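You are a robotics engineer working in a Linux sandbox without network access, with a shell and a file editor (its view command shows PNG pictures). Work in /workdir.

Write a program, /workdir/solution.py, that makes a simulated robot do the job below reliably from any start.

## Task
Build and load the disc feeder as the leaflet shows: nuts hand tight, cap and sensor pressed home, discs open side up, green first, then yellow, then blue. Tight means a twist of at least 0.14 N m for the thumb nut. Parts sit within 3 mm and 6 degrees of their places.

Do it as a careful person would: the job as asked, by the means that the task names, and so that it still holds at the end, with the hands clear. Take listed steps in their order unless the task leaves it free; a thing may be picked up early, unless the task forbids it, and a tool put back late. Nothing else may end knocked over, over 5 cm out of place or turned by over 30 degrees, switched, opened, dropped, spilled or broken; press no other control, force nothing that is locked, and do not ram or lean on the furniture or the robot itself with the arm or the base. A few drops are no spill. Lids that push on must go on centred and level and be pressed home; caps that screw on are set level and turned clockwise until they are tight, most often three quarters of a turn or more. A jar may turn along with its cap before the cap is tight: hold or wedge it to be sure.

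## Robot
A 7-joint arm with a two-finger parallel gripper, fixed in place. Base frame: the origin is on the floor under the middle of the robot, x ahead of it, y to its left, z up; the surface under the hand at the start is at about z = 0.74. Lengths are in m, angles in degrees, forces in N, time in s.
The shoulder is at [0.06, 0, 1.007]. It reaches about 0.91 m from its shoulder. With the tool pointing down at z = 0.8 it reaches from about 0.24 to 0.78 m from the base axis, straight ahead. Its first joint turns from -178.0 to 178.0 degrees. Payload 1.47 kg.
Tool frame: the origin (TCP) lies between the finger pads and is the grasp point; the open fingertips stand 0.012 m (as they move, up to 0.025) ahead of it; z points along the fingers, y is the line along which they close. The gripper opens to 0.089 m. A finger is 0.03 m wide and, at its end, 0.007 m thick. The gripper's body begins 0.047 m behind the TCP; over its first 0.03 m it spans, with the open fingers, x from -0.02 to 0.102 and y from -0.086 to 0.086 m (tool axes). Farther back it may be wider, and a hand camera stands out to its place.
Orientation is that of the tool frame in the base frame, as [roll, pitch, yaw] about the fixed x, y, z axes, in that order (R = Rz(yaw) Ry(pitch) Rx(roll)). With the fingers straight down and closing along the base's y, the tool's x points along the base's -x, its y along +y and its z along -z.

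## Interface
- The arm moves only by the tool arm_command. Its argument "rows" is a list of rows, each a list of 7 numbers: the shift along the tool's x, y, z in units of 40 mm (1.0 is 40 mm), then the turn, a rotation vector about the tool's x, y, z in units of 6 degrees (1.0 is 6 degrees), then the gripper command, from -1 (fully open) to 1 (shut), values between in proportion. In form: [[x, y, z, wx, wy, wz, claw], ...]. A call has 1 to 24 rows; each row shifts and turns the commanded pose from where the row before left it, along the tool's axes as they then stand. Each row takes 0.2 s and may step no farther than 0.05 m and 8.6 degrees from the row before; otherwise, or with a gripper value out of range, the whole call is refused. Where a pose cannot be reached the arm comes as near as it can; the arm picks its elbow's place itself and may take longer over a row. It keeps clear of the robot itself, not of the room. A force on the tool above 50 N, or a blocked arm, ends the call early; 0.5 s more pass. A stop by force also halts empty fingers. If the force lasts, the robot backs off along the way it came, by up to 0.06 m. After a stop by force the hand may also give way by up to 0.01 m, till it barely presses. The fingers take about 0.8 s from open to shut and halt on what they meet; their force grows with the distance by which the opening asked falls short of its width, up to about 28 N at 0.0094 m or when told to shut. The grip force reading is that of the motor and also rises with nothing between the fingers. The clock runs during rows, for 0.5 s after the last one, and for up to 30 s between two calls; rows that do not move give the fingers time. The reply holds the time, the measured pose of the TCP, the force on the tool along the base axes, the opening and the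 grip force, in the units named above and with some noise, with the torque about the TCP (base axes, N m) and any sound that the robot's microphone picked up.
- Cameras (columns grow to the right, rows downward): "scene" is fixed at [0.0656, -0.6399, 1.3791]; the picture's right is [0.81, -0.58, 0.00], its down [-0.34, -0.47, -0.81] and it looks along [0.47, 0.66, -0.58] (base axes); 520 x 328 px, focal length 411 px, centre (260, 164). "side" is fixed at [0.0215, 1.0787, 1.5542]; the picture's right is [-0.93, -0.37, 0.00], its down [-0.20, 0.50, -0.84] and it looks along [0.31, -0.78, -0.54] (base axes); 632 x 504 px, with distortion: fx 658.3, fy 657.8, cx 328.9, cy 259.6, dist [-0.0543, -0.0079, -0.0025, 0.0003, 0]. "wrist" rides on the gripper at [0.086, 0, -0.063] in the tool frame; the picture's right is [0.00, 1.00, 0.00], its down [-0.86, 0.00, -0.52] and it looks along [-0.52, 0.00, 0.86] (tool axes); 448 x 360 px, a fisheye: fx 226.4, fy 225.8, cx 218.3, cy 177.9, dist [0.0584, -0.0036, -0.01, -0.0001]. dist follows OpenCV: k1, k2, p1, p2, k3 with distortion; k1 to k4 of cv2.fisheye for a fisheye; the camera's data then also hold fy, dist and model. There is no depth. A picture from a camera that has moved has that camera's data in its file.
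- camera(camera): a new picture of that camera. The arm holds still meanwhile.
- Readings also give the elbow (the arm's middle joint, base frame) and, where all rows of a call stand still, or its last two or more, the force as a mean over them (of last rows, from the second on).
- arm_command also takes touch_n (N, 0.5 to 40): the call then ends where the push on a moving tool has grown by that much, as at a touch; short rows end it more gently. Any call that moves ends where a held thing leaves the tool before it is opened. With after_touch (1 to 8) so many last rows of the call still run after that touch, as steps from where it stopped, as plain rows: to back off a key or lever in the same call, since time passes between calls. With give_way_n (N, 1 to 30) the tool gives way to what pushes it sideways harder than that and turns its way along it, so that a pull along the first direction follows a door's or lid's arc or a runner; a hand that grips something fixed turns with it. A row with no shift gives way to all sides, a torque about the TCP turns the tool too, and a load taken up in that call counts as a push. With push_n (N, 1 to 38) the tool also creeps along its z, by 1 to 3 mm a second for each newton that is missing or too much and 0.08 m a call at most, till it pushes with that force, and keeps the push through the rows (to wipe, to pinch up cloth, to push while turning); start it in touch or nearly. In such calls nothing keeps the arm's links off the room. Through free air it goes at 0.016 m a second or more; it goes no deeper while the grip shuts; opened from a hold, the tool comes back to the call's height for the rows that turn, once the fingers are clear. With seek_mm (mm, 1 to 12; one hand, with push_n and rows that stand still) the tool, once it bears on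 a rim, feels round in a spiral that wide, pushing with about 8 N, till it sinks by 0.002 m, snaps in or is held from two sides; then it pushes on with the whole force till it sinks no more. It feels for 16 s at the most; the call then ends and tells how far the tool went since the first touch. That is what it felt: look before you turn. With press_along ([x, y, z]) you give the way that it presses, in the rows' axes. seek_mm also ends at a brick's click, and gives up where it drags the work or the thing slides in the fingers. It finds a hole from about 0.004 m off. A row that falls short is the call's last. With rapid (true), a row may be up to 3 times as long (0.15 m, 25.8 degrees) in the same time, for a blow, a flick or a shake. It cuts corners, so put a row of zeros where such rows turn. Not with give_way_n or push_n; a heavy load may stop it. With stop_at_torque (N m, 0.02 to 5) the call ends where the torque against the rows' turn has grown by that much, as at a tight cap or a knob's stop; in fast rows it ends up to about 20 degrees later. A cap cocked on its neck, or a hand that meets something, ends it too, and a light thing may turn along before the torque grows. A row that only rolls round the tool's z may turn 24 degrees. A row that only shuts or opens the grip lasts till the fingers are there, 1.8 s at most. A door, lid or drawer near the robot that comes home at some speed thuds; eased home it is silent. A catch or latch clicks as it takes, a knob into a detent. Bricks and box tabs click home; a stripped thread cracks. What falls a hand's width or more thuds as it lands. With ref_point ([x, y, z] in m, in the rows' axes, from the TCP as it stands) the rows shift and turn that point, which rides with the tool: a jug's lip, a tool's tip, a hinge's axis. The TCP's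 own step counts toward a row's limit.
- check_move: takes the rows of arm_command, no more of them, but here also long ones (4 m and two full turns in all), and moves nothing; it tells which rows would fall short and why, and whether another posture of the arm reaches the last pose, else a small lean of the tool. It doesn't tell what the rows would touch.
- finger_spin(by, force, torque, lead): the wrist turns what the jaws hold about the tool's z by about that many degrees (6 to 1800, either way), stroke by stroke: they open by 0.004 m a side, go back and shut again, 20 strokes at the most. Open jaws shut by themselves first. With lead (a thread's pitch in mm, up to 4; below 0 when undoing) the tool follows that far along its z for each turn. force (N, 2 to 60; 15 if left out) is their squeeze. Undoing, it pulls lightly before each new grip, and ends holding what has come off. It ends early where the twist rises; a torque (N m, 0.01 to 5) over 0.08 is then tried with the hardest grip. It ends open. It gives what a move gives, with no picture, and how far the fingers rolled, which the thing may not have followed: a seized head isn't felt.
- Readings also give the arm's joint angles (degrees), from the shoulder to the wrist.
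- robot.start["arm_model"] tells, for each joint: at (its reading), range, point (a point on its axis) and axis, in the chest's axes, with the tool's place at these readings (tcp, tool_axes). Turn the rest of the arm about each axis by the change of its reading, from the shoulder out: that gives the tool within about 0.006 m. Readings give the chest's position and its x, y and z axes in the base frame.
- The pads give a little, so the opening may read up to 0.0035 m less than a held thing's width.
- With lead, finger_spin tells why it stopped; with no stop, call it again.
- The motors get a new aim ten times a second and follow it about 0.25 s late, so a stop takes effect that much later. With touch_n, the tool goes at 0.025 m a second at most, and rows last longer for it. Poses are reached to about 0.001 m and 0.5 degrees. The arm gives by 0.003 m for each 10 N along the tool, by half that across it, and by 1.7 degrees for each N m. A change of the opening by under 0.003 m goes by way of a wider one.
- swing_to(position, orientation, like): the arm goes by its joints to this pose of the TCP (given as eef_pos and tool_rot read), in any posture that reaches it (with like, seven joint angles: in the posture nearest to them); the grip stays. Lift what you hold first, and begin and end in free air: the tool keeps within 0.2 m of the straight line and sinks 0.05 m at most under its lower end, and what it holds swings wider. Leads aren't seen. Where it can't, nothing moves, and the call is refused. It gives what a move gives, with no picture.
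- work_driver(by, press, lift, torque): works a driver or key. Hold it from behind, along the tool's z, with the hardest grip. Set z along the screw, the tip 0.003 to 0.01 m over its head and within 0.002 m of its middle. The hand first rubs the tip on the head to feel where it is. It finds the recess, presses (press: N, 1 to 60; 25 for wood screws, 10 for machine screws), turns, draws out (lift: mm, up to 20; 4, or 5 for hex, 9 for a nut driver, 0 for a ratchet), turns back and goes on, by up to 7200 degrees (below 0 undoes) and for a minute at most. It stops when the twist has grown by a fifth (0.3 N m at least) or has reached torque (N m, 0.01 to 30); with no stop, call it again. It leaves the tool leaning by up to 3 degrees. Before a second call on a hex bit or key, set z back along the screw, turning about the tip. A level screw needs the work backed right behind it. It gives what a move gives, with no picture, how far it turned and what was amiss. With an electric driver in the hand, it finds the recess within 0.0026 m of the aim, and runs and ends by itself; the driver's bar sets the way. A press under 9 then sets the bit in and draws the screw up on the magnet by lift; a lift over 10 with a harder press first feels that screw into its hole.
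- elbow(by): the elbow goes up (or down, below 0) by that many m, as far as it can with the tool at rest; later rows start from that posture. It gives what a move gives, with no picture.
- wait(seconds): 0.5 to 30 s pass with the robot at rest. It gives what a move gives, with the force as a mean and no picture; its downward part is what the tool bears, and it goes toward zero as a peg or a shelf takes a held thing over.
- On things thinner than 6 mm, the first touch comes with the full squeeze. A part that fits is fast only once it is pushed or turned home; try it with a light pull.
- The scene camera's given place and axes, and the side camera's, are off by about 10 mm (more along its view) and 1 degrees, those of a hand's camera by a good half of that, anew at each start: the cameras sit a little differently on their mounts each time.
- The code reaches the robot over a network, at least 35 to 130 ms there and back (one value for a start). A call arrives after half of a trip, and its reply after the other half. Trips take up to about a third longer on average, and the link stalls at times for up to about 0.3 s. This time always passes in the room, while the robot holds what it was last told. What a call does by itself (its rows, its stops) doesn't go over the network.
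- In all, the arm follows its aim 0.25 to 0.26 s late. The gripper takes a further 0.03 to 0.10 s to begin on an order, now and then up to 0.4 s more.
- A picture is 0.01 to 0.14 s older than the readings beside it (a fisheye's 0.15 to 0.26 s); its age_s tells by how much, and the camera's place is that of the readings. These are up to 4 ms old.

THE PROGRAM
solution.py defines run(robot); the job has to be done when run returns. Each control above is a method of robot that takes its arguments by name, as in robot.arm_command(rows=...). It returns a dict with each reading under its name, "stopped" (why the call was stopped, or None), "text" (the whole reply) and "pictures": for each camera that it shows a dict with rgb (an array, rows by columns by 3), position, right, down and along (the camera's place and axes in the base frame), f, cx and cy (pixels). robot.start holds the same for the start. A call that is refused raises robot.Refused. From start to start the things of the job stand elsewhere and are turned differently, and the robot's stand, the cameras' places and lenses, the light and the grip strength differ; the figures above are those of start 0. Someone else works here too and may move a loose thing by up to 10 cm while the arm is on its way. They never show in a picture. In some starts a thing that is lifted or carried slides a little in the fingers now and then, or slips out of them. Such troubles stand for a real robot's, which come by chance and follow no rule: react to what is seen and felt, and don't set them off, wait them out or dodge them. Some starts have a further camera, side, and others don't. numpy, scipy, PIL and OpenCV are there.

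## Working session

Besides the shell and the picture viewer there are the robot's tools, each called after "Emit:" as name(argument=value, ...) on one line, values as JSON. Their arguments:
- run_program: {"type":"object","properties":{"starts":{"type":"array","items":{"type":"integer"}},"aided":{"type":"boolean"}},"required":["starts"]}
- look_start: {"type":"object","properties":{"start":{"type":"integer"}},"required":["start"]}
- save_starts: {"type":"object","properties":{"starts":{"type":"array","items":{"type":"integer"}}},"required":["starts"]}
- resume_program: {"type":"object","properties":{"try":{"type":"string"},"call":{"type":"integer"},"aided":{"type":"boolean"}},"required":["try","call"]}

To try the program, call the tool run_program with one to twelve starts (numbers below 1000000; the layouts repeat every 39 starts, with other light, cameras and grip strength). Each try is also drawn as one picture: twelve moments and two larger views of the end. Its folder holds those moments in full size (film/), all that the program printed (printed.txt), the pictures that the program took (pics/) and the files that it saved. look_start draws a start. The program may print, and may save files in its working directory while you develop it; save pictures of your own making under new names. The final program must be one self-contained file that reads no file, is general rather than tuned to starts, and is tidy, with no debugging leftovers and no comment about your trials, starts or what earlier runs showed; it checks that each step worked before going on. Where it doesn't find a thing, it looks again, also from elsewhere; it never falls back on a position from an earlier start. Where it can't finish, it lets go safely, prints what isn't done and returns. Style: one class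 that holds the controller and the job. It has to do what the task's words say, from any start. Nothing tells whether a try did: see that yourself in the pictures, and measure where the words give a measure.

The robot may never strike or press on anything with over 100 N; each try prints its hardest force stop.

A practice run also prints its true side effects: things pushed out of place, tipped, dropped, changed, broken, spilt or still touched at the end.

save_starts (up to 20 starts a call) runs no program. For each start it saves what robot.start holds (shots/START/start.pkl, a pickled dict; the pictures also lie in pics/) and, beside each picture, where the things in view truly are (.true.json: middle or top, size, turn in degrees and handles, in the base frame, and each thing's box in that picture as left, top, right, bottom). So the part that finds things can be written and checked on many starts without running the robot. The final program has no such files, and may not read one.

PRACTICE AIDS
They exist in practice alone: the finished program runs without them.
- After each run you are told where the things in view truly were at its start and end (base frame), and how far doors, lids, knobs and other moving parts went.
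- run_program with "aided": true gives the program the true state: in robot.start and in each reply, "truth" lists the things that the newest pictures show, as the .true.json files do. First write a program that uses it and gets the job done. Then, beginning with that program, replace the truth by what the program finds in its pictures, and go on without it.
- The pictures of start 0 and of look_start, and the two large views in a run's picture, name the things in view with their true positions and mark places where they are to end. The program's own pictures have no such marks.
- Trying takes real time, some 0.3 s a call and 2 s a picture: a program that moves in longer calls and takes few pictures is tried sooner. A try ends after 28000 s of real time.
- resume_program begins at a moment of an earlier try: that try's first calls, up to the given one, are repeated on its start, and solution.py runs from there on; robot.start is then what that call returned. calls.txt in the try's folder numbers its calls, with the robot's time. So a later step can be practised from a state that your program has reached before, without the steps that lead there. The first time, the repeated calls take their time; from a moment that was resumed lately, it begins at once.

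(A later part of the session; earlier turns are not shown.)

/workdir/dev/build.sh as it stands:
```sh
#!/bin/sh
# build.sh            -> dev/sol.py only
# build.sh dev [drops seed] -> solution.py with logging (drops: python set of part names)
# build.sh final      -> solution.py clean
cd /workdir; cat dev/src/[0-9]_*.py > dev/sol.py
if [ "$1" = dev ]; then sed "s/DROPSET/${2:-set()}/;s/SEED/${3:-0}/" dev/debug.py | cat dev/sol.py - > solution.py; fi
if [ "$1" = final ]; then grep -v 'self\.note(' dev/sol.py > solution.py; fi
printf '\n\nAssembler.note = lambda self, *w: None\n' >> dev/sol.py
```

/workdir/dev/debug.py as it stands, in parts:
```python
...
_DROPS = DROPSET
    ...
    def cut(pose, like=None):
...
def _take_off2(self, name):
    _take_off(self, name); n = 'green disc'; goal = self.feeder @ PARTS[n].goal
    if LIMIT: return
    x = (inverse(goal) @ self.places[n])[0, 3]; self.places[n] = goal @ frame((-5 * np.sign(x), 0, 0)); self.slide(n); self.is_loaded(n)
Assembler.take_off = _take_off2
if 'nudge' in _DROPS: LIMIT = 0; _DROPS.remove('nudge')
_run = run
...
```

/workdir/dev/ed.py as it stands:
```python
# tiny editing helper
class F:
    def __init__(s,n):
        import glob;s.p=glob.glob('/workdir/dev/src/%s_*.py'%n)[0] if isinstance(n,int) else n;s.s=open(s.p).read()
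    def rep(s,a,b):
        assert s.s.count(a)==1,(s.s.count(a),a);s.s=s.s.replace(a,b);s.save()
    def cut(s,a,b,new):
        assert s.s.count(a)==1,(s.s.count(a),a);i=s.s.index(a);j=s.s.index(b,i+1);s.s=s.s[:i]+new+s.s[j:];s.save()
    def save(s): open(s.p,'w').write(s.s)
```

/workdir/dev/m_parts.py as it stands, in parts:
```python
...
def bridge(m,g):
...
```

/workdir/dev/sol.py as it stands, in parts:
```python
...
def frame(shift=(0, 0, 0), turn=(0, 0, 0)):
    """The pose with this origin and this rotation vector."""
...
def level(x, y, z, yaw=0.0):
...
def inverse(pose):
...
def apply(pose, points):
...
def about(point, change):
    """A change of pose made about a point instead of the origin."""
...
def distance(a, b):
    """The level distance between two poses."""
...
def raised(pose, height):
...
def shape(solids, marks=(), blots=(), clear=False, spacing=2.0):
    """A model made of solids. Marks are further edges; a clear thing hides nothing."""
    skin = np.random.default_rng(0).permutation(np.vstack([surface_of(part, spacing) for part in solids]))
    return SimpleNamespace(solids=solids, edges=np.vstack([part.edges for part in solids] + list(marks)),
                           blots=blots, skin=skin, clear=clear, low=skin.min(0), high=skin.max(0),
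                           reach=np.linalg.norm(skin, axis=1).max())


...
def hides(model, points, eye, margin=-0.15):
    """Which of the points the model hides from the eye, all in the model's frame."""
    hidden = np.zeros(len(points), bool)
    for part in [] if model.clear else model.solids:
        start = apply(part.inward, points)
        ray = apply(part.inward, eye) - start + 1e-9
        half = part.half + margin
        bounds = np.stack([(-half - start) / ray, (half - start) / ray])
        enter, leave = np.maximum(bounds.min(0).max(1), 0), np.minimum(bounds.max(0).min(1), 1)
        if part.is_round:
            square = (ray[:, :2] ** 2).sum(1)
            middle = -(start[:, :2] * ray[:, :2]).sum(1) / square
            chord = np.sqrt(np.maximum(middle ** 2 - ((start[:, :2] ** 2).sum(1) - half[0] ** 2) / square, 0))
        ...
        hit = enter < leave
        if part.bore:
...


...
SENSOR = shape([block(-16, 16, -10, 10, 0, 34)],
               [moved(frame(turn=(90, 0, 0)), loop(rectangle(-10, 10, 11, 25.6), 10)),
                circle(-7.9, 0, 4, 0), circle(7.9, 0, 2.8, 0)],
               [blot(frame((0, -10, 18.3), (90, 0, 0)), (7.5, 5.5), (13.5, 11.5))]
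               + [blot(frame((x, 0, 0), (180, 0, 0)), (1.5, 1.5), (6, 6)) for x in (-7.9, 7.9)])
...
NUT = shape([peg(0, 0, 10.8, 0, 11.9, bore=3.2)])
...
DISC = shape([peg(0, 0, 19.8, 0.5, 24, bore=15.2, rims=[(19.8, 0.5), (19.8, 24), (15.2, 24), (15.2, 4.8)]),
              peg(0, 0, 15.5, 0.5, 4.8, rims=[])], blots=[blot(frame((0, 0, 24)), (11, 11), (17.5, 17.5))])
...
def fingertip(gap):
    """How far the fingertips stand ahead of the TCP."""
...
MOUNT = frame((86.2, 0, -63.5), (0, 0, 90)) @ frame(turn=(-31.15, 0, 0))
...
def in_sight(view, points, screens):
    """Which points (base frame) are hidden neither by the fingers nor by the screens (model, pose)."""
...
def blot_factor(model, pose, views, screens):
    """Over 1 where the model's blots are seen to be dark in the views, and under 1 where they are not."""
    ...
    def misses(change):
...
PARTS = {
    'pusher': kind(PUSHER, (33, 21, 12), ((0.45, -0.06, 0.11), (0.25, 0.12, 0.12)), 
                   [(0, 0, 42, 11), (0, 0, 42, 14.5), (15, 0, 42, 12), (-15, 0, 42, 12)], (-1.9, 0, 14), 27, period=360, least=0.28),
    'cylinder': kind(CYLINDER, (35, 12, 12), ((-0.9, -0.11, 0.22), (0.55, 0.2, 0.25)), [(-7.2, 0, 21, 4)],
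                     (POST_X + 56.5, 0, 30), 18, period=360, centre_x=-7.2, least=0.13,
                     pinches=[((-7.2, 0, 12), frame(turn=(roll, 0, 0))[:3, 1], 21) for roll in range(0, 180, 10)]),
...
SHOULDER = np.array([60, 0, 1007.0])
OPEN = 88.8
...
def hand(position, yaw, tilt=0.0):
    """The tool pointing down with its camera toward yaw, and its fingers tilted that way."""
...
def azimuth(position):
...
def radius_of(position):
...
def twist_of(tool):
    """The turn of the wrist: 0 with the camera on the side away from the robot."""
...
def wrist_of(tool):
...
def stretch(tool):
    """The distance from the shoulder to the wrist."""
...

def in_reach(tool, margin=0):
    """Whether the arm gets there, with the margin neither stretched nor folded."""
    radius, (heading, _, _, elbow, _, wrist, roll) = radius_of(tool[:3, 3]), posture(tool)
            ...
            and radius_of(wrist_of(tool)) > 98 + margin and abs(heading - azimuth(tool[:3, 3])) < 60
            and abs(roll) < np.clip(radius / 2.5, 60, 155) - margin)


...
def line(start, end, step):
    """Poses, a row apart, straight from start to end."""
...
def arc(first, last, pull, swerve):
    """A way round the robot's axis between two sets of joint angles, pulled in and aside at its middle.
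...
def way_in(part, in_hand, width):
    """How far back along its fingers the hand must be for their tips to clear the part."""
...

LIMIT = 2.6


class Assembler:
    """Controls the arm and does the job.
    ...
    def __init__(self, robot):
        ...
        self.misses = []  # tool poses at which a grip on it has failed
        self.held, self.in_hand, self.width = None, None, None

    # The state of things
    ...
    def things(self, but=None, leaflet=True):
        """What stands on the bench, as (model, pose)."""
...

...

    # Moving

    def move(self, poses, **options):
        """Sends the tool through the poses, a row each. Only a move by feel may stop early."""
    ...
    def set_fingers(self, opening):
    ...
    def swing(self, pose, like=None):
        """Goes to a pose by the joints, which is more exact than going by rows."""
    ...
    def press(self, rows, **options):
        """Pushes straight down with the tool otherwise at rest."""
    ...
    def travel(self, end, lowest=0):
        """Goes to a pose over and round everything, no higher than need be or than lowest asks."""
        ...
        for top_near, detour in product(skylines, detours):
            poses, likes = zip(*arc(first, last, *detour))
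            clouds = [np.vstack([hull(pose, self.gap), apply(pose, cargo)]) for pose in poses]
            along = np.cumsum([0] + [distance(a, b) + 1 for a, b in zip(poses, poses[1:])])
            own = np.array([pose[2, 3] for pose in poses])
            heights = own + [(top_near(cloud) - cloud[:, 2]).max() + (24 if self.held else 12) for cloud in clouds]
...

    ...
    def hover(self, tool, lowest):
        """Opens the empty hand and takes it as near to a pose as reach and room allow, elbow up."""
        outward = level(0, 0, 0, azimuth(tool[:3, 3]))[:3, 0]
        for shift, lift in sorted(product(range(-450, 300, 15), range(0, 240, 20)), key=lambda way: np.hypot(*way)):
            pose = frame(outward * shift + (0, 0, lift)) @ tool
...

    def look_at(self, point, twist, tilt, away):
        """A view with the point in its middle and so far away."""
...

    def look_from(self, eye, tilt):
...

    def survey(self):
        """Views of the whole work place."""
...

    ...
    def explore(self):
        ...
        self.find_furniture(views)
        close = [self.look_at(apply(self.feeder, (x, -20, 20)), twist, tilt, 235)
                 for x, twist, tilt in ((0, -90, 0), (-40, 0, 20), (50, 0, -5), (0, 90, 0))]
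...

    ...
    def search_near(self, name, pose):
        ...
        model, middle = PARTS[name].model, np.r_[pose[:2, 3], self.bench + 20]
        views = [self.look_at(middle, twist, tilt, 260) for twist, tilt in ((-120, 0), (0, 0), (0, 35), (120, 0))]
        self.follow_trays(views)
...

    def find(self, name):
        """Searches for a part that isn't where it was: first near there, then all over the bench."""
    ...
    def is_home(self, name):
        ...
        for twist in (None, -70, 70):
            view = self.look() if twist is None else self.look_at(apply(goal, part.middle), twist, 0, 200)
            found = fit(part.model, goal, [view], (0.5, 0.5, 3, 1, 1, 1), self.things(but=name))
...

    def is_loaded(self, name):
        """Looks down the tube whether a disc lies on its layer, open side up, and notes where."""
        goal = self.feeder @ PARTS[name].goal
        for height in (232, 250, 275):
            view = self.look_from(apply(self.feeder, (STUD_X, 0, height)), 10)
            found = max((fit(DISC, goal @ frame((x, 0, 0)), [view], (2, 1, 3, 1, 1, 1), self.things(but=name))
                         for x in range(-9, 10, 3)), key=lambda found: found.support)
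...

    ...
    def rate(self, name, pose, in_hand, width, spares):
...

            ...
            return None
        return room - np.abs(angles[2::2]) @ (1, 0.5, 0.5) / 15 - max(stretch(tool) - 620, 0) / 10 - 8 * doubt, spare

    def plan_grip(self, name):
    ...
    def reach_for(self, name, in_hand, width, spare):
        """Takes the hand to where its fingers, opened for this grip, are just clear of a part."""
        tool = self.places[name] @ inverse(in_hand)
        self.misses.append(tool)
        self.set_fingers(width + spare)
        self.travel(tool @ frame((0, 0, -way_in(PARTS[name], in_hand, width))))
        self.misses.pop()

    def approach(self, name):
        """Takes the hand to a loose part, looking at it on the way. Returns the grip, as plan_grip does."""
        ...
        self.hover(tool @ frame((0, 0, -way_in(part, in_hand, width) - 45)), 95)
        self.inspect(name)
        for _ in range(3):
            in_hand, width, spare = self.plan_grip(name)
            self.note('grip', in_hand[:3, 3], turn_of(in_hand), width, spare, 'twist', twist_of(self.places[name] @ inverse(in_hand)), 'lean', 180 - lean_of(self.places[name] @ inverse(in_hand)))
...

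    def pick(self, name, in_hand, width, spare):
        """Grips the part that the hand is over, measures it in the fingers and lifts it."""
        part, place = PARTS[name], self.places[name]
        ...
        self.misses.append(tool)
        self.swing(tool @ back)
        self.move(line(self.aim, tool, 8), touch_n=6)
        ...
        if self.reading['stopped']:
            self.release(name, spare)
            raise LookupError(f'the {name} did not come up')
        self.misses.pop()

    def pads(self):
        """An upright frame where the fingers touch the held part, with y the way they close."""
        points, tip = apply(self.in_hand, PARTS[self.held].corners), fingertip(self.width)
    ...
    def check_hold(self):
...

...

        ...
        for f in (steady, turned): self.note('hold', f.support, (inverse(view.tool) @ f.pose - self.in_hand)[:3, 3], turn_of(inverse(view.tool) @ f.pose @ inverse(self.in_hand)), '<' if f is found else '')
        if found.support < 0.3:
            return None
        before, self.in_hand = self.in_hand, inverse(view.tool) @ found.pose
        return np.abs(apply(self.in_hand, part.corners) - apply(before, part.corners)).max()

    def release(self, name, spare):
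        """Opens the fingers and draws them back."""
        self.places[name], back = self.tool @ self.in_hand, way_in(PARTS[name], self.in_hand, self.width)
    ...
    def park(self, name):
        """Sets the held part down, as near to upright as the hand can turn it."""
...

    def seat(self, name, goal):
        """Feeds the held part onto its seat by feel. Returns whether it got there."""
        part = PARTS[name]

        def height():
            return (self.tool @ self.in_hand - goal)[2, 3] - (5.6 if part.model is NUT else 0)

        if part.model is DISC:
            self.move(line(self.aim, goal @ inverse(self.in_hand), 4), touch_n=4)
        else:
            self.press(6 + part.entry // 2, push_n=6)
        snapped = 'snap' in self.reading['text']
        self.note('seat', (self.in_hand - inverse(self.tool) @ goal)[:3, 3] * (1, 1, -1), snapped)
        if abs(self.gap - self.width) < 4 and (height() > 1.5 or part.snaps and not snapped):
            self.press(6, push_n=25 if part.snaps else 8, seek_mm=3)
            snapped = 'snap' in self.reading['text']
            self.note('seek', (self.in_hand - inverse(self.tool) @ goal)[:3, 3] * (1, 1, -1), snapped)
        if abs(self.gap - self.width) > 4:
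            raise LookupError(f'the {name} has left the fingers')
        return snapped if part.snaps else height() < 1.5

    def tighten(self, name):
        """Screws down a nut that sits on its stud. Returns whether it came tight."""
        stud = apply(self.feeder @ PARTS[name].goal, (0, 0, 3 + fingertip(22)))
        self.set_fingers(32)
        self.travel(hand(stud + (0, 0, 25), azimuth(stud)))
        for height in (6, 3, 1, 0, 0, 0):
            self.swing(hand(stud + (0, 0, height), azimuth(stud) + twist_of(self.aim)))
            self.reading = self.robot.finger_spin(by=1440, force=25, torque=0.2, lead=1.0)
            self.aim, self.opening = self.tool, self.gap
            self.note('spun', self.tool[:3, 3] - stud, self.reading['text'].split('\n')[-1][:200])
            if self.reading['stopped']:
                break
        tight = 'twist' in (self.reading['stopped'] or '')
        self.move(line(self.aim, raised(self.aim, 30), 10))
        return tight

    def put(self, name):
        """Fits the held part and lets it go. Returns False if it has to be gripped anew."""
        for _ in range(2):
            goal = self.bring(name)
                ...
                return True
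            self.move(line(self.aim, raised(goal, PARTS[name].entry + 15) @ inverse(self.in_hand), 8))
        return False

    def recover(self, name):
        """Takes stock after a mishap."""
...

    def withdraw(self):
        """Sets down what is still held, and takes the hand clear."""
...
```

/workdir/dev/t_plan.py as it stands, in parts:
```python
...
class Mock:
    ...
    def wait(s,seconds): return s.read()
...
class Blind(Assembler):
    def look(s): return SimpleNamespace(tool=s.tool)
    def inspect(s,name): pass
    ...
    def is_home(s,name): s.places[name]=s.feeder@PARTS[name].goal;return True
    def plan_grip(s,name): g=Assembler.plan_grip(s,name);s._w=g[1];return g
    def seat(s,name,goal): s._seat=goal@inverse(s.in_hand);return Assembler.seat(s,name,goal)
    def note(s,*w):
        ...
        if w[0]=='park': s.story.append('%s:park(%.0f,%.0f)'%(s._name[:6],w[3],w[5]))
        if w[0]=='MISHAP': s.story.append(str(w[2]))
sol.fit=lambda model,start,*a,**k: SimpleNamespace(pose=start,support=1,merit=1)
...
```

View /workdir/tmp/a.png

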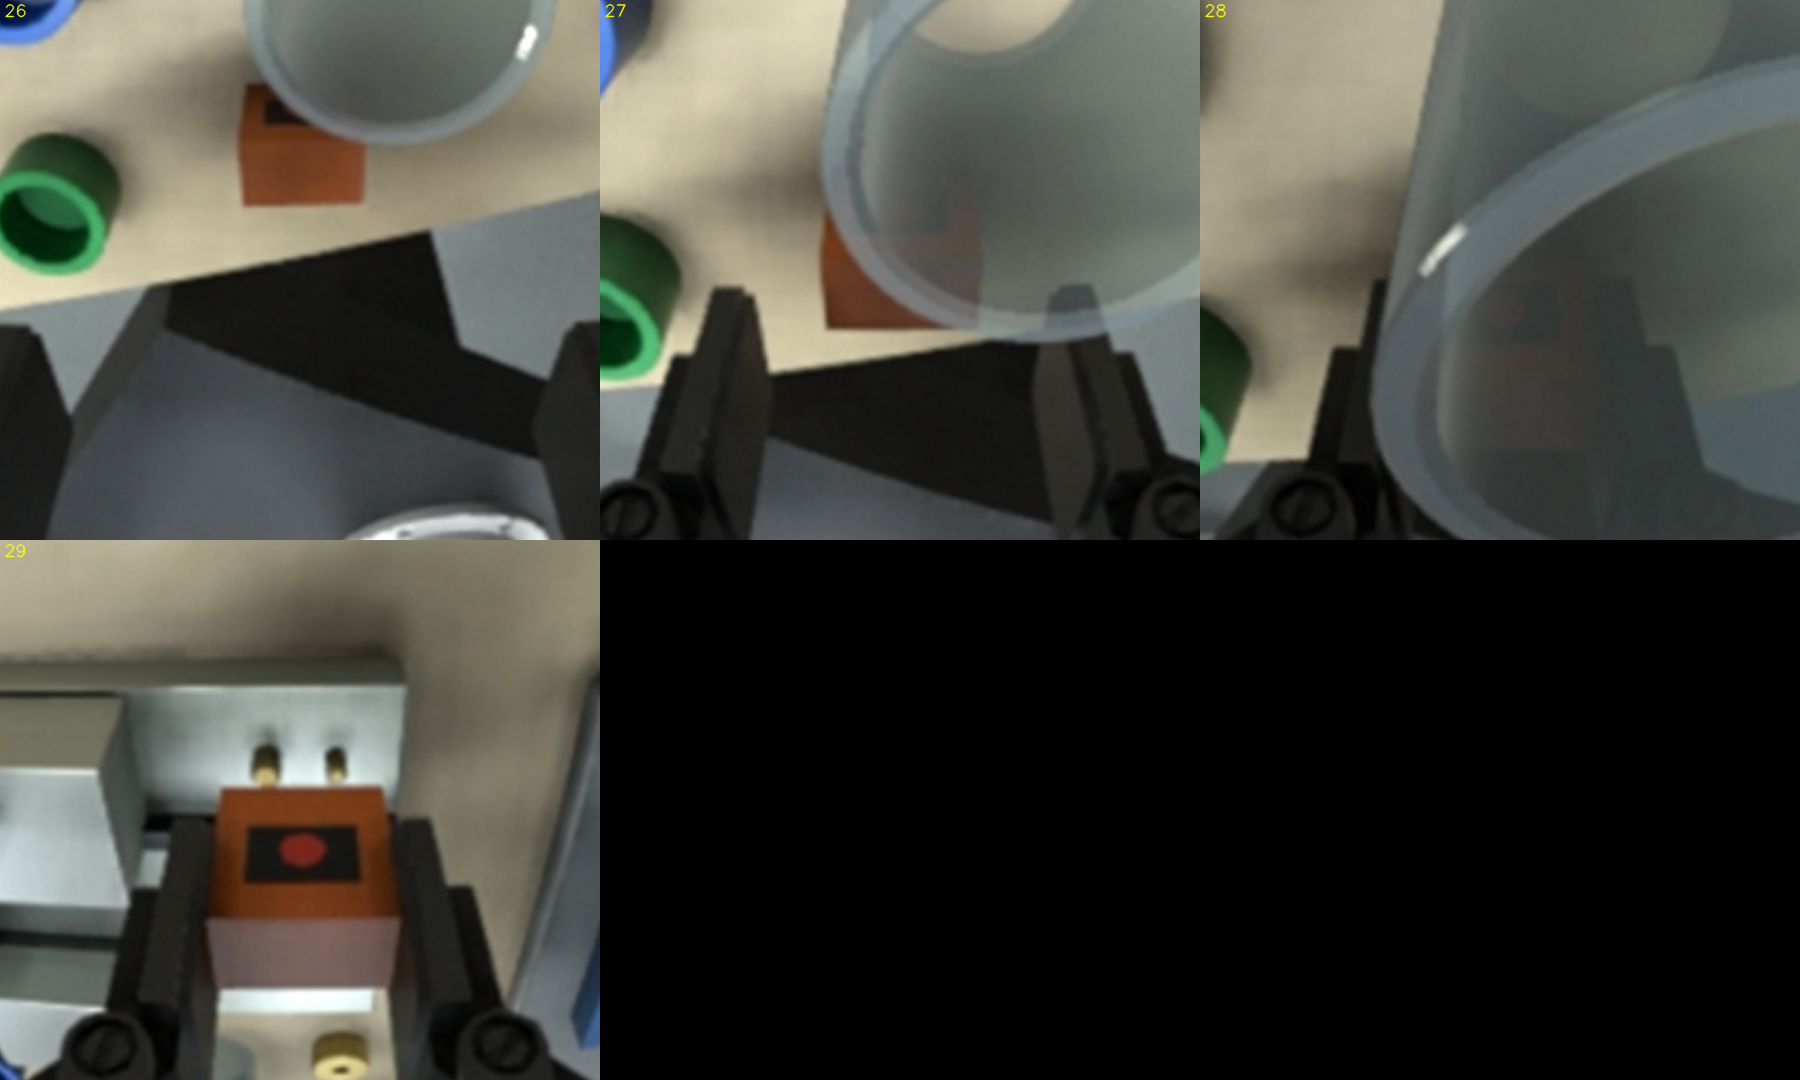

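```bash
cd /workdir/dev && cp -r src src_027 && cat > /tmp/e.py <<'EOF'
from ed import F
f=F(2)
f.rep('Marks are further edges; a clear thing hides nothing."""','Marks are further edges; a clear thing hides none of its own."""')
f.rep('''    """Which of the points the model hides from the eye, all in the model's frame."""
    hidden = np.zeros(len(points), bool)
    for part in [] if model.clear else model.solids:''','''    """Which of the points the model, grown by the margin, hides from the eye, all in the model's frame."""
    hidden = np.zeros(len(points), bool)
    for part in [] if model.clear and margin < 0 else model.solids:''')
f=F(5)
f.rep('''def in_reach(tool, margin=0):
    """Whether the arm gets there, with the margin neither stretched nor folded."""''','''def room_to_mast(tool):
    """How many degrees the arm could turn on to the left before it met the mast on the robot's stand."""
    return np.interp(radius_of(tool[:3, 3]), (300, 400), (108, 113.5)) - azimuth(wrist_of(tool))


def in_reach(tool, margin=0):
    """Whether the arm gets there, with the margin neither stretched nor folded."""''')
f.rep('''            and abs(roll) < np.clip(radius / 2.5, 60, 155) - margin)''','''            and abs(roll) < np.clip(radius / 2.5, 60, 155) - margin and room_to_mast(tool) > margin / 5)''')
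f=F(6)
f.rep('''
LIMIT = 2.6

''','''
STRAY = 2.1  # The lowest disc is put right if it is seen to lie this far off its place.

''')
f.rep("""        self.held, self.in_hand, self.width = None, None, None
""","""        self.fast = False  # whether it is known to be fastened, or needs no fastening
        self.held, self.in_hand, self.width = None, None, None
""")
f.rep("""            poses, likes = zip(*arc(first, last, *detour))
""","""            poses, likes = zip(*arc(first, last, *detour))
            if min(map(room_to_mast, poses)) < min(room_to_mast(self.aim), room_to_mast(end), 1) - 1:
                continue
""")
f.rep("""        outward = level(0, 0, 0, azimuth(tool[:3, 3]))[:3, 0]
""","""        tool = about(SHOULDER, level(0, 0, 0, min(room_to_mast(tool) - 2, 0))) @ tool
        outward = level(0, 0, 0, azimuth(tool[:3, 3]))[:3, 0]
""")
f.cut("    def look_at(self","    def survey(",'''    def look_from(self, eye, tilt, twist=0, back=0):
        """A view from a point or from so far behind it, or else from where the hand gets to."""
        try:
            self.hover(hand(eye, azimuth(eye) + twist, tilt) @ frame(-apply(MOUNT, (0, 0, back))), 150)
        except LookupError as mishap:
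            self.recover(mishap)
        return self.look()

''')
f.rep("self.look_at(apply(self.feeder, (x, -20, 20)), twist, tilt, 235)","self.look_from(apply(self.feeder, (x, -20, 20)), tilt, twist, 235)")
f.rep("self.look_at(middle, twist, tilt, 260)","self.look_from(middle, tilt, twist, 260)")
f.rep("self.look_at(apply(goal, part.middle), twist, 0, 200)","self.look_from(apply(goal, part.middle), 0, twist, 200)")
f.rep("""        goal = self.feeder @ PARTS[name].goal
        for height in (232, 250, 275):""","""        goal = self.feeder @ PARTS[name].goal
        screens = [(model, pose) for model, pose in self.things(but=name) if not model.clear]
        for height in (232, 250, 275):""")
f.rep("[view], (2, 1, 3, 1, 1, 1), self.things(but=name))","[view], (2, 1, 3, 1, 1, 1), screens)")
f.rep("""        return room - np.abs(angles[2::2]) @ (1, 0.5, 0.5) / 15 - max(stretch(tool) - 620, 0) / 10 - 8 * doubt, spare
""","""        strain = np.abs(angles[2::2]) @ (1, 0.5, 0.5) / 15 + max(stretch(tool) - 620, 0) / 10
        seen = in_sight(SimpleNamespace(pose=back @ MOUNT, tool=None), apply(pose, part.corners[::8]), others).mean()
        return room - strain + 8 * seen - 8 * (doubt + 1), spare
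""")
f.rep("""        self.travel(tool @ frame((0, 0, -way_in(PARTS[name], in_hand, width))))
        self.misses.pop()
""","""        self.travel(tool @ frame((0, 0, -way_in(PARTS[name], in_hand, width))))
""")
f.rep("""        tool = self.places[name] @ inverse(in_hand)
        self.misses.append(tool)
        self.set_fingers(width + spare)""","""        tool = self.places[name] @ inverse(in_hand)
        self.misses.append(tool)  # It counts as a miss until the part is lifted.
        self.set_fingers(width + spare)""")
f.rep("""        tool = self.places[name] @ inverse(in_hand)
        if part.model is SENSOR""","""        tool = self.places[name] @ inverse(in_hand)
        self.misses.append(tool)
        if part.model is SENSOR""")
f.rep("""        self.inspect(name)
        for _ in range(3):""","""        self.inspect(name)
        self.misses.pop()
        for _ in range(3):""")
f.rep('''        """Grips the part that the hand is over, measures it in the fingers and lifts it."""''','''        """Grips the part that the hand is over, measures it and lifts it. Lets go of one that is fast."""''')
f.rep("""        self.misses.append(tool)
        self.swing(tool @ back)""","""        self.swing(tool @ back)""")
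f.rep("""            self.release(name, spare)
            raise LookupError(f'the {name} did not come up')
        self.misses.pop()
""","""            self.release(name, spare)
            if not self.is_over_seat(name):
                raise LookupError(f'the {name} did not come up')
            self.fast = part.model is not NUT
        self.misses.pop()
""")
f.rep("""    # Moving
""","""    def is_over_seat(self, name):
        return name in self.places and distance(self.places[name], self.feeder @ PARTS[name].goal) < 25

    # Moving
""")
f.rep("""        if found.support < 0.3:
            return None
""","""        if found.support < 0.3:
            return None
        if part.model is SENSOR:
            other_way = found.pose @ level(0, 0, 0, 180)
            if blot_factor(SENSOR, other_way, [view], others) > 1.5 * blot_factor(SENSOR, found.pose, [view], others):
                found.pose = other_way
""")
f.cut("    def seat(self","    def tighten(",'''    def seat(self, name, goal):
        """Feeds the held part onto its seat by feel. Returns whether it got there."""
        part = PARTS[name]
        proud = 7.1 if part.model is NUT else 3.5 if part.snaps else 1.5

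        def is_down():
            if abs(self.gap - self.width) > 4:
                raise LookupError(f'the {name} has left the fingers')
            self.note('seat', (self.in_hand - inverse(self.tool) @ goal)[:3, 3] * (1, 1, -1), 'snap' in self.reading['text'])
            if part.snaps and 'snap' in self.reading['text']:
                self.fast = True
            return (self.tool @ self.in_hand - goal)[2, 3] < proud or part.snaps and self.fast

        if part.model is DISC:
            self.move(line(self.aim, goal @ inverse(self.in_hand), 4), touch_n=4)
        else:
            self.press(6 + part.entry // 2, push_n=6)
        if is_down():
            return True
        self.press(6, push_n=12 if part.snaps else 8, seek_mm=3)
        return is_down()

    def point_at(self, point):
        """Takes the shut fingers to just over a point on the feeder. Returns the pose in which they touch it."""
        tool = min((self.feeder @ hand(np.add(point, (0, 0, fingertip(0))), yaw) for yaw in (90, -90)),
                   key=lambda tool: abs(twist_of(tool)))
        self.set_fingers(0)
        self.travel(raised(tool, 30))
        self.swing(raised(tool, 5))
        return tool

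    def press_home(self, name):
        """Presses on the top of a part that snaps on. Returns whether it went home."""
        tool = self.point_at(apply(PARTS[name].goal, (0, 0, PARTS[name].model.high[2])))
        self.move(line(self.aim, raised(tool, -15), 1), touch_n=28)
        home = 'snap' in self.reading['text'] or -3 < (self.tool - tool)[2, 3] < 0
        self.note('snapped', (self.tool - tool)[:3, 3], 'snap' in self.reading['text'])
        self.move(line(self.aim, raised(tool, 12), 6), touch_n=15)
        return home

''')
f.rep("""            self.move(line(self.aim, raised(goal, PARTS[name].entry + 15) @ inverse(self.in_hand), 8))
""","""            self.move(line(self.aim, raised(goal, PARTS[name].entry + 15) @ inverse(self.in_hand), 8), touch_n=20)
""")
f.cut("    def recover(self","    def withdraw(",'''    def recover(self, mishap):
        """Takes stock after a mishap."""
        print(f'Trying again: {mishap}.')
        self.note('MISHAP', mishap)
        self.reading = self.robot.wait(seconds=0.5)
        self.aim = self.tool
        if self.held and abs(self.gap - self.width) > 4:
            self.places[self.held], self.held = self.tool @ self.in_hand, None
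        self.move(line(self.aim, raised(self.aim, 12), 6), touch_n=15)

    def install(self, name):
        """Gets a part into its place, wherever it lies and whatever befalls it on the way."""
        part, lost = PARTS[name], name not in self.places
        self.views, self.misses, self.fast = [], [], not (part.snaps or part.model is NUT)
        for _ in range(16):
            try:
                if lost:
                    if self.fast and self.is_over_seat(name) and self.is_home(name):
                        return
                    self.find(name)
                    lost = False
                if not self.held:
                    self.pick(name, *self.approach(name))
                if self.held and not self.put(name):
                    self.park(name)
                    continue
                if not self.fast:
                    self.fast = self.press_home(name) if part.snaps else self.tighten(name)
                self.opening = OPEN
                self.move(line(self.aim, raised(self.aim, 25), 12))
                if self.fast and self.is_home(name):
                    return
                lost, self.fast = True, not (part.snaps or part.model is NUT)
            except LookupError as mishap:
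                self.recover(mishap)
                lost = not self.held
        raise RuntimeError(f'the {name} could not be fitted')

    def take_off(self, name):
        """Takes a part off the feeder and stands it aside."""
        self.views, self.misses = [], []
        for _ in range(4):
            try:
                if not self.held:
                    if not self.is_home(name):
                        return self.find(name)
                    grip = self.plan_grip(name)
                    self.reach_for(name, *grip)
                    self.pick(name, *grip)
                if self.held:
                    return self.park(name)
            except LookupError as mishap:
                self.recover(mishap)
        raise RuntimeError(f'the {name} could not be taken off')

    def slide(self, name):
        """Draws the lowest disc toward its place with the shut fingers, through the bore of the bridge."""
        offset = apply(inverse(self.feeder @ PARTS[name].goal), self.places[name][:3, 3])[:2]
        x, y = offset * (1 + 0.8 / np.linalg.norm(offset))  # The fingers give a little before the disc follows.
        start = np.clip(x - 4 * np.sign(x), -6, 6)
        self.point_at(apply(PARTS[name].goal, (start, 0, 24)))
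        self.press(7, push_n=4)
        self.note('pressed', x, y)
        end = frame(self.feeder[:3, :3] @ (np.clip(start - x, -6, 6) - start, -y, 0)) @ self.aim
        self.move(line(self.aim, end, 1.5), push_n=4)
        self.move(line(self.aim, raised(self.aim, 35), 8))

    def centre(self, name):
        """If the lowest disc has bounced along the channel, takes the tube off again and puts the disc right."""
        goal = self.feeder @ PARTS[name].goal
        if distance(self.places[name], goal) < STRAY:
            return
        self.left.insert(0, 'tube')
        self.take_off('tube')
        for _ in range(4):
            try:
                self.slide(name)
                if self.is_loaded(name) and distance(self.places[name], goal) < 0.8 * STRAY:
                    return
            except LookupError as mishap:
                self.recover(mishap)
        print(f'The {name} still lies {distance(self.places[name], goal):.1f} mm off its place.')

''')
f=F('/workdir/dev/debug.py')
f.rep("if LIMIT: return","if not _NUDGE: return")
f.rep("if 'nudge' in _DROPS: LIMIT = 0; _DROPS.remove('nudge')","""_NUDGE = 'nudge' in _DROPS
if _NUDGE:
    _DROPS.remove('nudge'); _centre = Assembler.centre
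    def _centre2(self, name): self.places[name] = frame((3, 0, 0)) @ self.feeder @ PARTS[name].goal; _centre(self, name)
    Assembler.centre = _centre2""")
EOF
PYTHONPATH=$PYTHONPATH:. python3 /tmp/e.py && ./build.sh && cd .. && sed -i "s/if w\[0\]=='MISHAP': s.story.append(str(w\[2\]))/if w[0]=='MISHAP': s.story.append(str(w[1]))/" dev/t_plan.py && time (echo 4 18 5 9 | OMP_NUM_THREADS=1 xargs -n2 -P2 python3 dev/t_plan.py)
```

```text
4 calls 249 157 low (10.0, 'pusher:hover') far 0 j3,5 [0. 0.] [] 38s
5 calls 265 173 low (10.0, 'pusher:hover') far 0 j3,5 [0. 0.] [] 49s
Trying again: the hand has no room to grip the tube.
18 calls 276 176 low (10.0, 'pusher:hover') far 0 j3,5 [44. 13.] ['cap:tilt20', 'green :tilt52', 'green :park(52,0)'] 54sTraceback (most recent call last):
  File "/workdir/dev/t_plan.py", line 68, in <module>
    try: A.install(n)
         ~~~~~~~~~^^^
  File "/workdir/dev/sol.py", line 1619, in install
    self.find(name)
    ~~~~~~~~~^^^^^^
  File "/workdir/dev/sol.py", line 1241, in find
    if name in self.places and self.search_near(name, self.places.pop(name)):
                               ~~~~~~~~~~~~~~~~^^^^^^^^^^^^^^^^^^^^^^^^^^^^^
  File "/workdir/dev/sol.py", line 1231, in search_near
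    results = [self.settle(name, guess, views) for guess in self.spot_fallen(name, views, tiles)[:3]]
                                                            ~~~~~~~~~~~~~~~~^^^^^^^^^^^^^^^^^^^^
  File "/workdir/dev/sol.py", line 1216, in spot_fallen
    rummage = rummager(part.model, part.middle, views, paint, self.ground(name), others)
  File "/workdir/dev/sol.py", line 636, in rummager
    maps = [responses(view, model, paint) for view in views]
            ~~~~~~~~~^^^^^^^^^^^^^^^^^^^^
  File "/workdir/dev/sol.py", line 608, in responses
    colour = np.log(view.image + 10)
                    ^^^^^^^^^^
AttributeError: 'types.SimpleNamespace' object has no attribute 'image'

real	1m31.942s
user	2m47.810s
sys	0m0.884s
```

```bash
cd /workdir && OMP_NUM_THREADS=1 python3 dev/t_why.py 9 tube; grep -A12 "install tube" runs/020_start9/log.txt | cut -c1-200
```

```text
9 tube r 866.7514061136561 az 34.18509074345629 in feeder [240.42 275.77   0.  ] in leaflet [240.42 -34.23   0.  ] leaflet seen False leaflet normal vs az 10.8149092565437
185 grips
(np.float64(1.3), True, 20, 60, 32, 631, array([-25.,   0.,  41.]), None)
(np.float64(0.5), True, 18, 60, 32, 633, array([-30.,  -0.,  41.]), None)
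(np.float64(0.1), True, 16, 60, 31, 634, array([-35.,   0.,  41.]), None)
(np.float64(-0.1), True, 19, 52, 32, 638, array([-22.,   0.,  46.]), None)
(np.float64(-0.3), True, 18, 60, 31, 635, array([-40.,   0.,  41.]), None)
== install tube cpu 122
280 follow<travel<hover 1  [504.4 445.8 880.6] F [0.7 0.2 0.3] gap 88.7 J [ 34  36  15  82 -10  63   1]   
281 align<follow<travel   [539.7 447.5 872. ] F [0.7 0.6 0.5] gap 88.7 J [41 33  2 91  0 44 -3]   dev 5 dz -3
282 align<follow<travel   [576.6 447.6 864.5] F [-0.3 -0.3 -0.7] gap 88.7 J [40 33  1 98  0 26 -1]   dev 2 dz -1
283 align<follow<travel   [613.4 445.4 863.2] F [ 0.8 -0.5  0.2] gap 88.7 J [ 40  36  -1 101   0   8   1]   dev 2 dz -1
284 align<follow<travel   [650.8 441.1 864.1] F [ 0.1  1.1 -0.4] gap 88.7 J [ 42  41  -6 101   1 -10   4]   dev 2 dz -1
285 align<follow<travel   [688.5 435.3 863.7] F [0.7 0.5 0.3] gap 88.7 J [ 43  49  -8  96   8 -25   2]   dev 3 dz -0
286 align<follow<travel   [688.6 435.1 839.5] F [-0.9  0.4  0. ] gap 88.7 J [ 43  53  -8  95   8 -27   2]   dev 0 dz 0
  view 63 inspect<pick<install
  # settle tube 0.56 141.68 rival 0.56 141.68 lean 0.01 0.01 [-0.39  0.12  0.24]
  # newest 0.56
  # grip [-34.64   0.    32.91] [104.27  80.01  60.2 ] 50.00 20 twist -4.20 lean 60.00
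289 follow<travel<pick 1  [688.4 435.1 839.1] F [-0.2 -0.2  0.2] gap 69.9 J [ 43  53  -8  95   8 -27   2]   
```

```bash
cd /workdir && dev/build.sh dev && python3 -m py_compile solution.py
```

```text
(no output)
```

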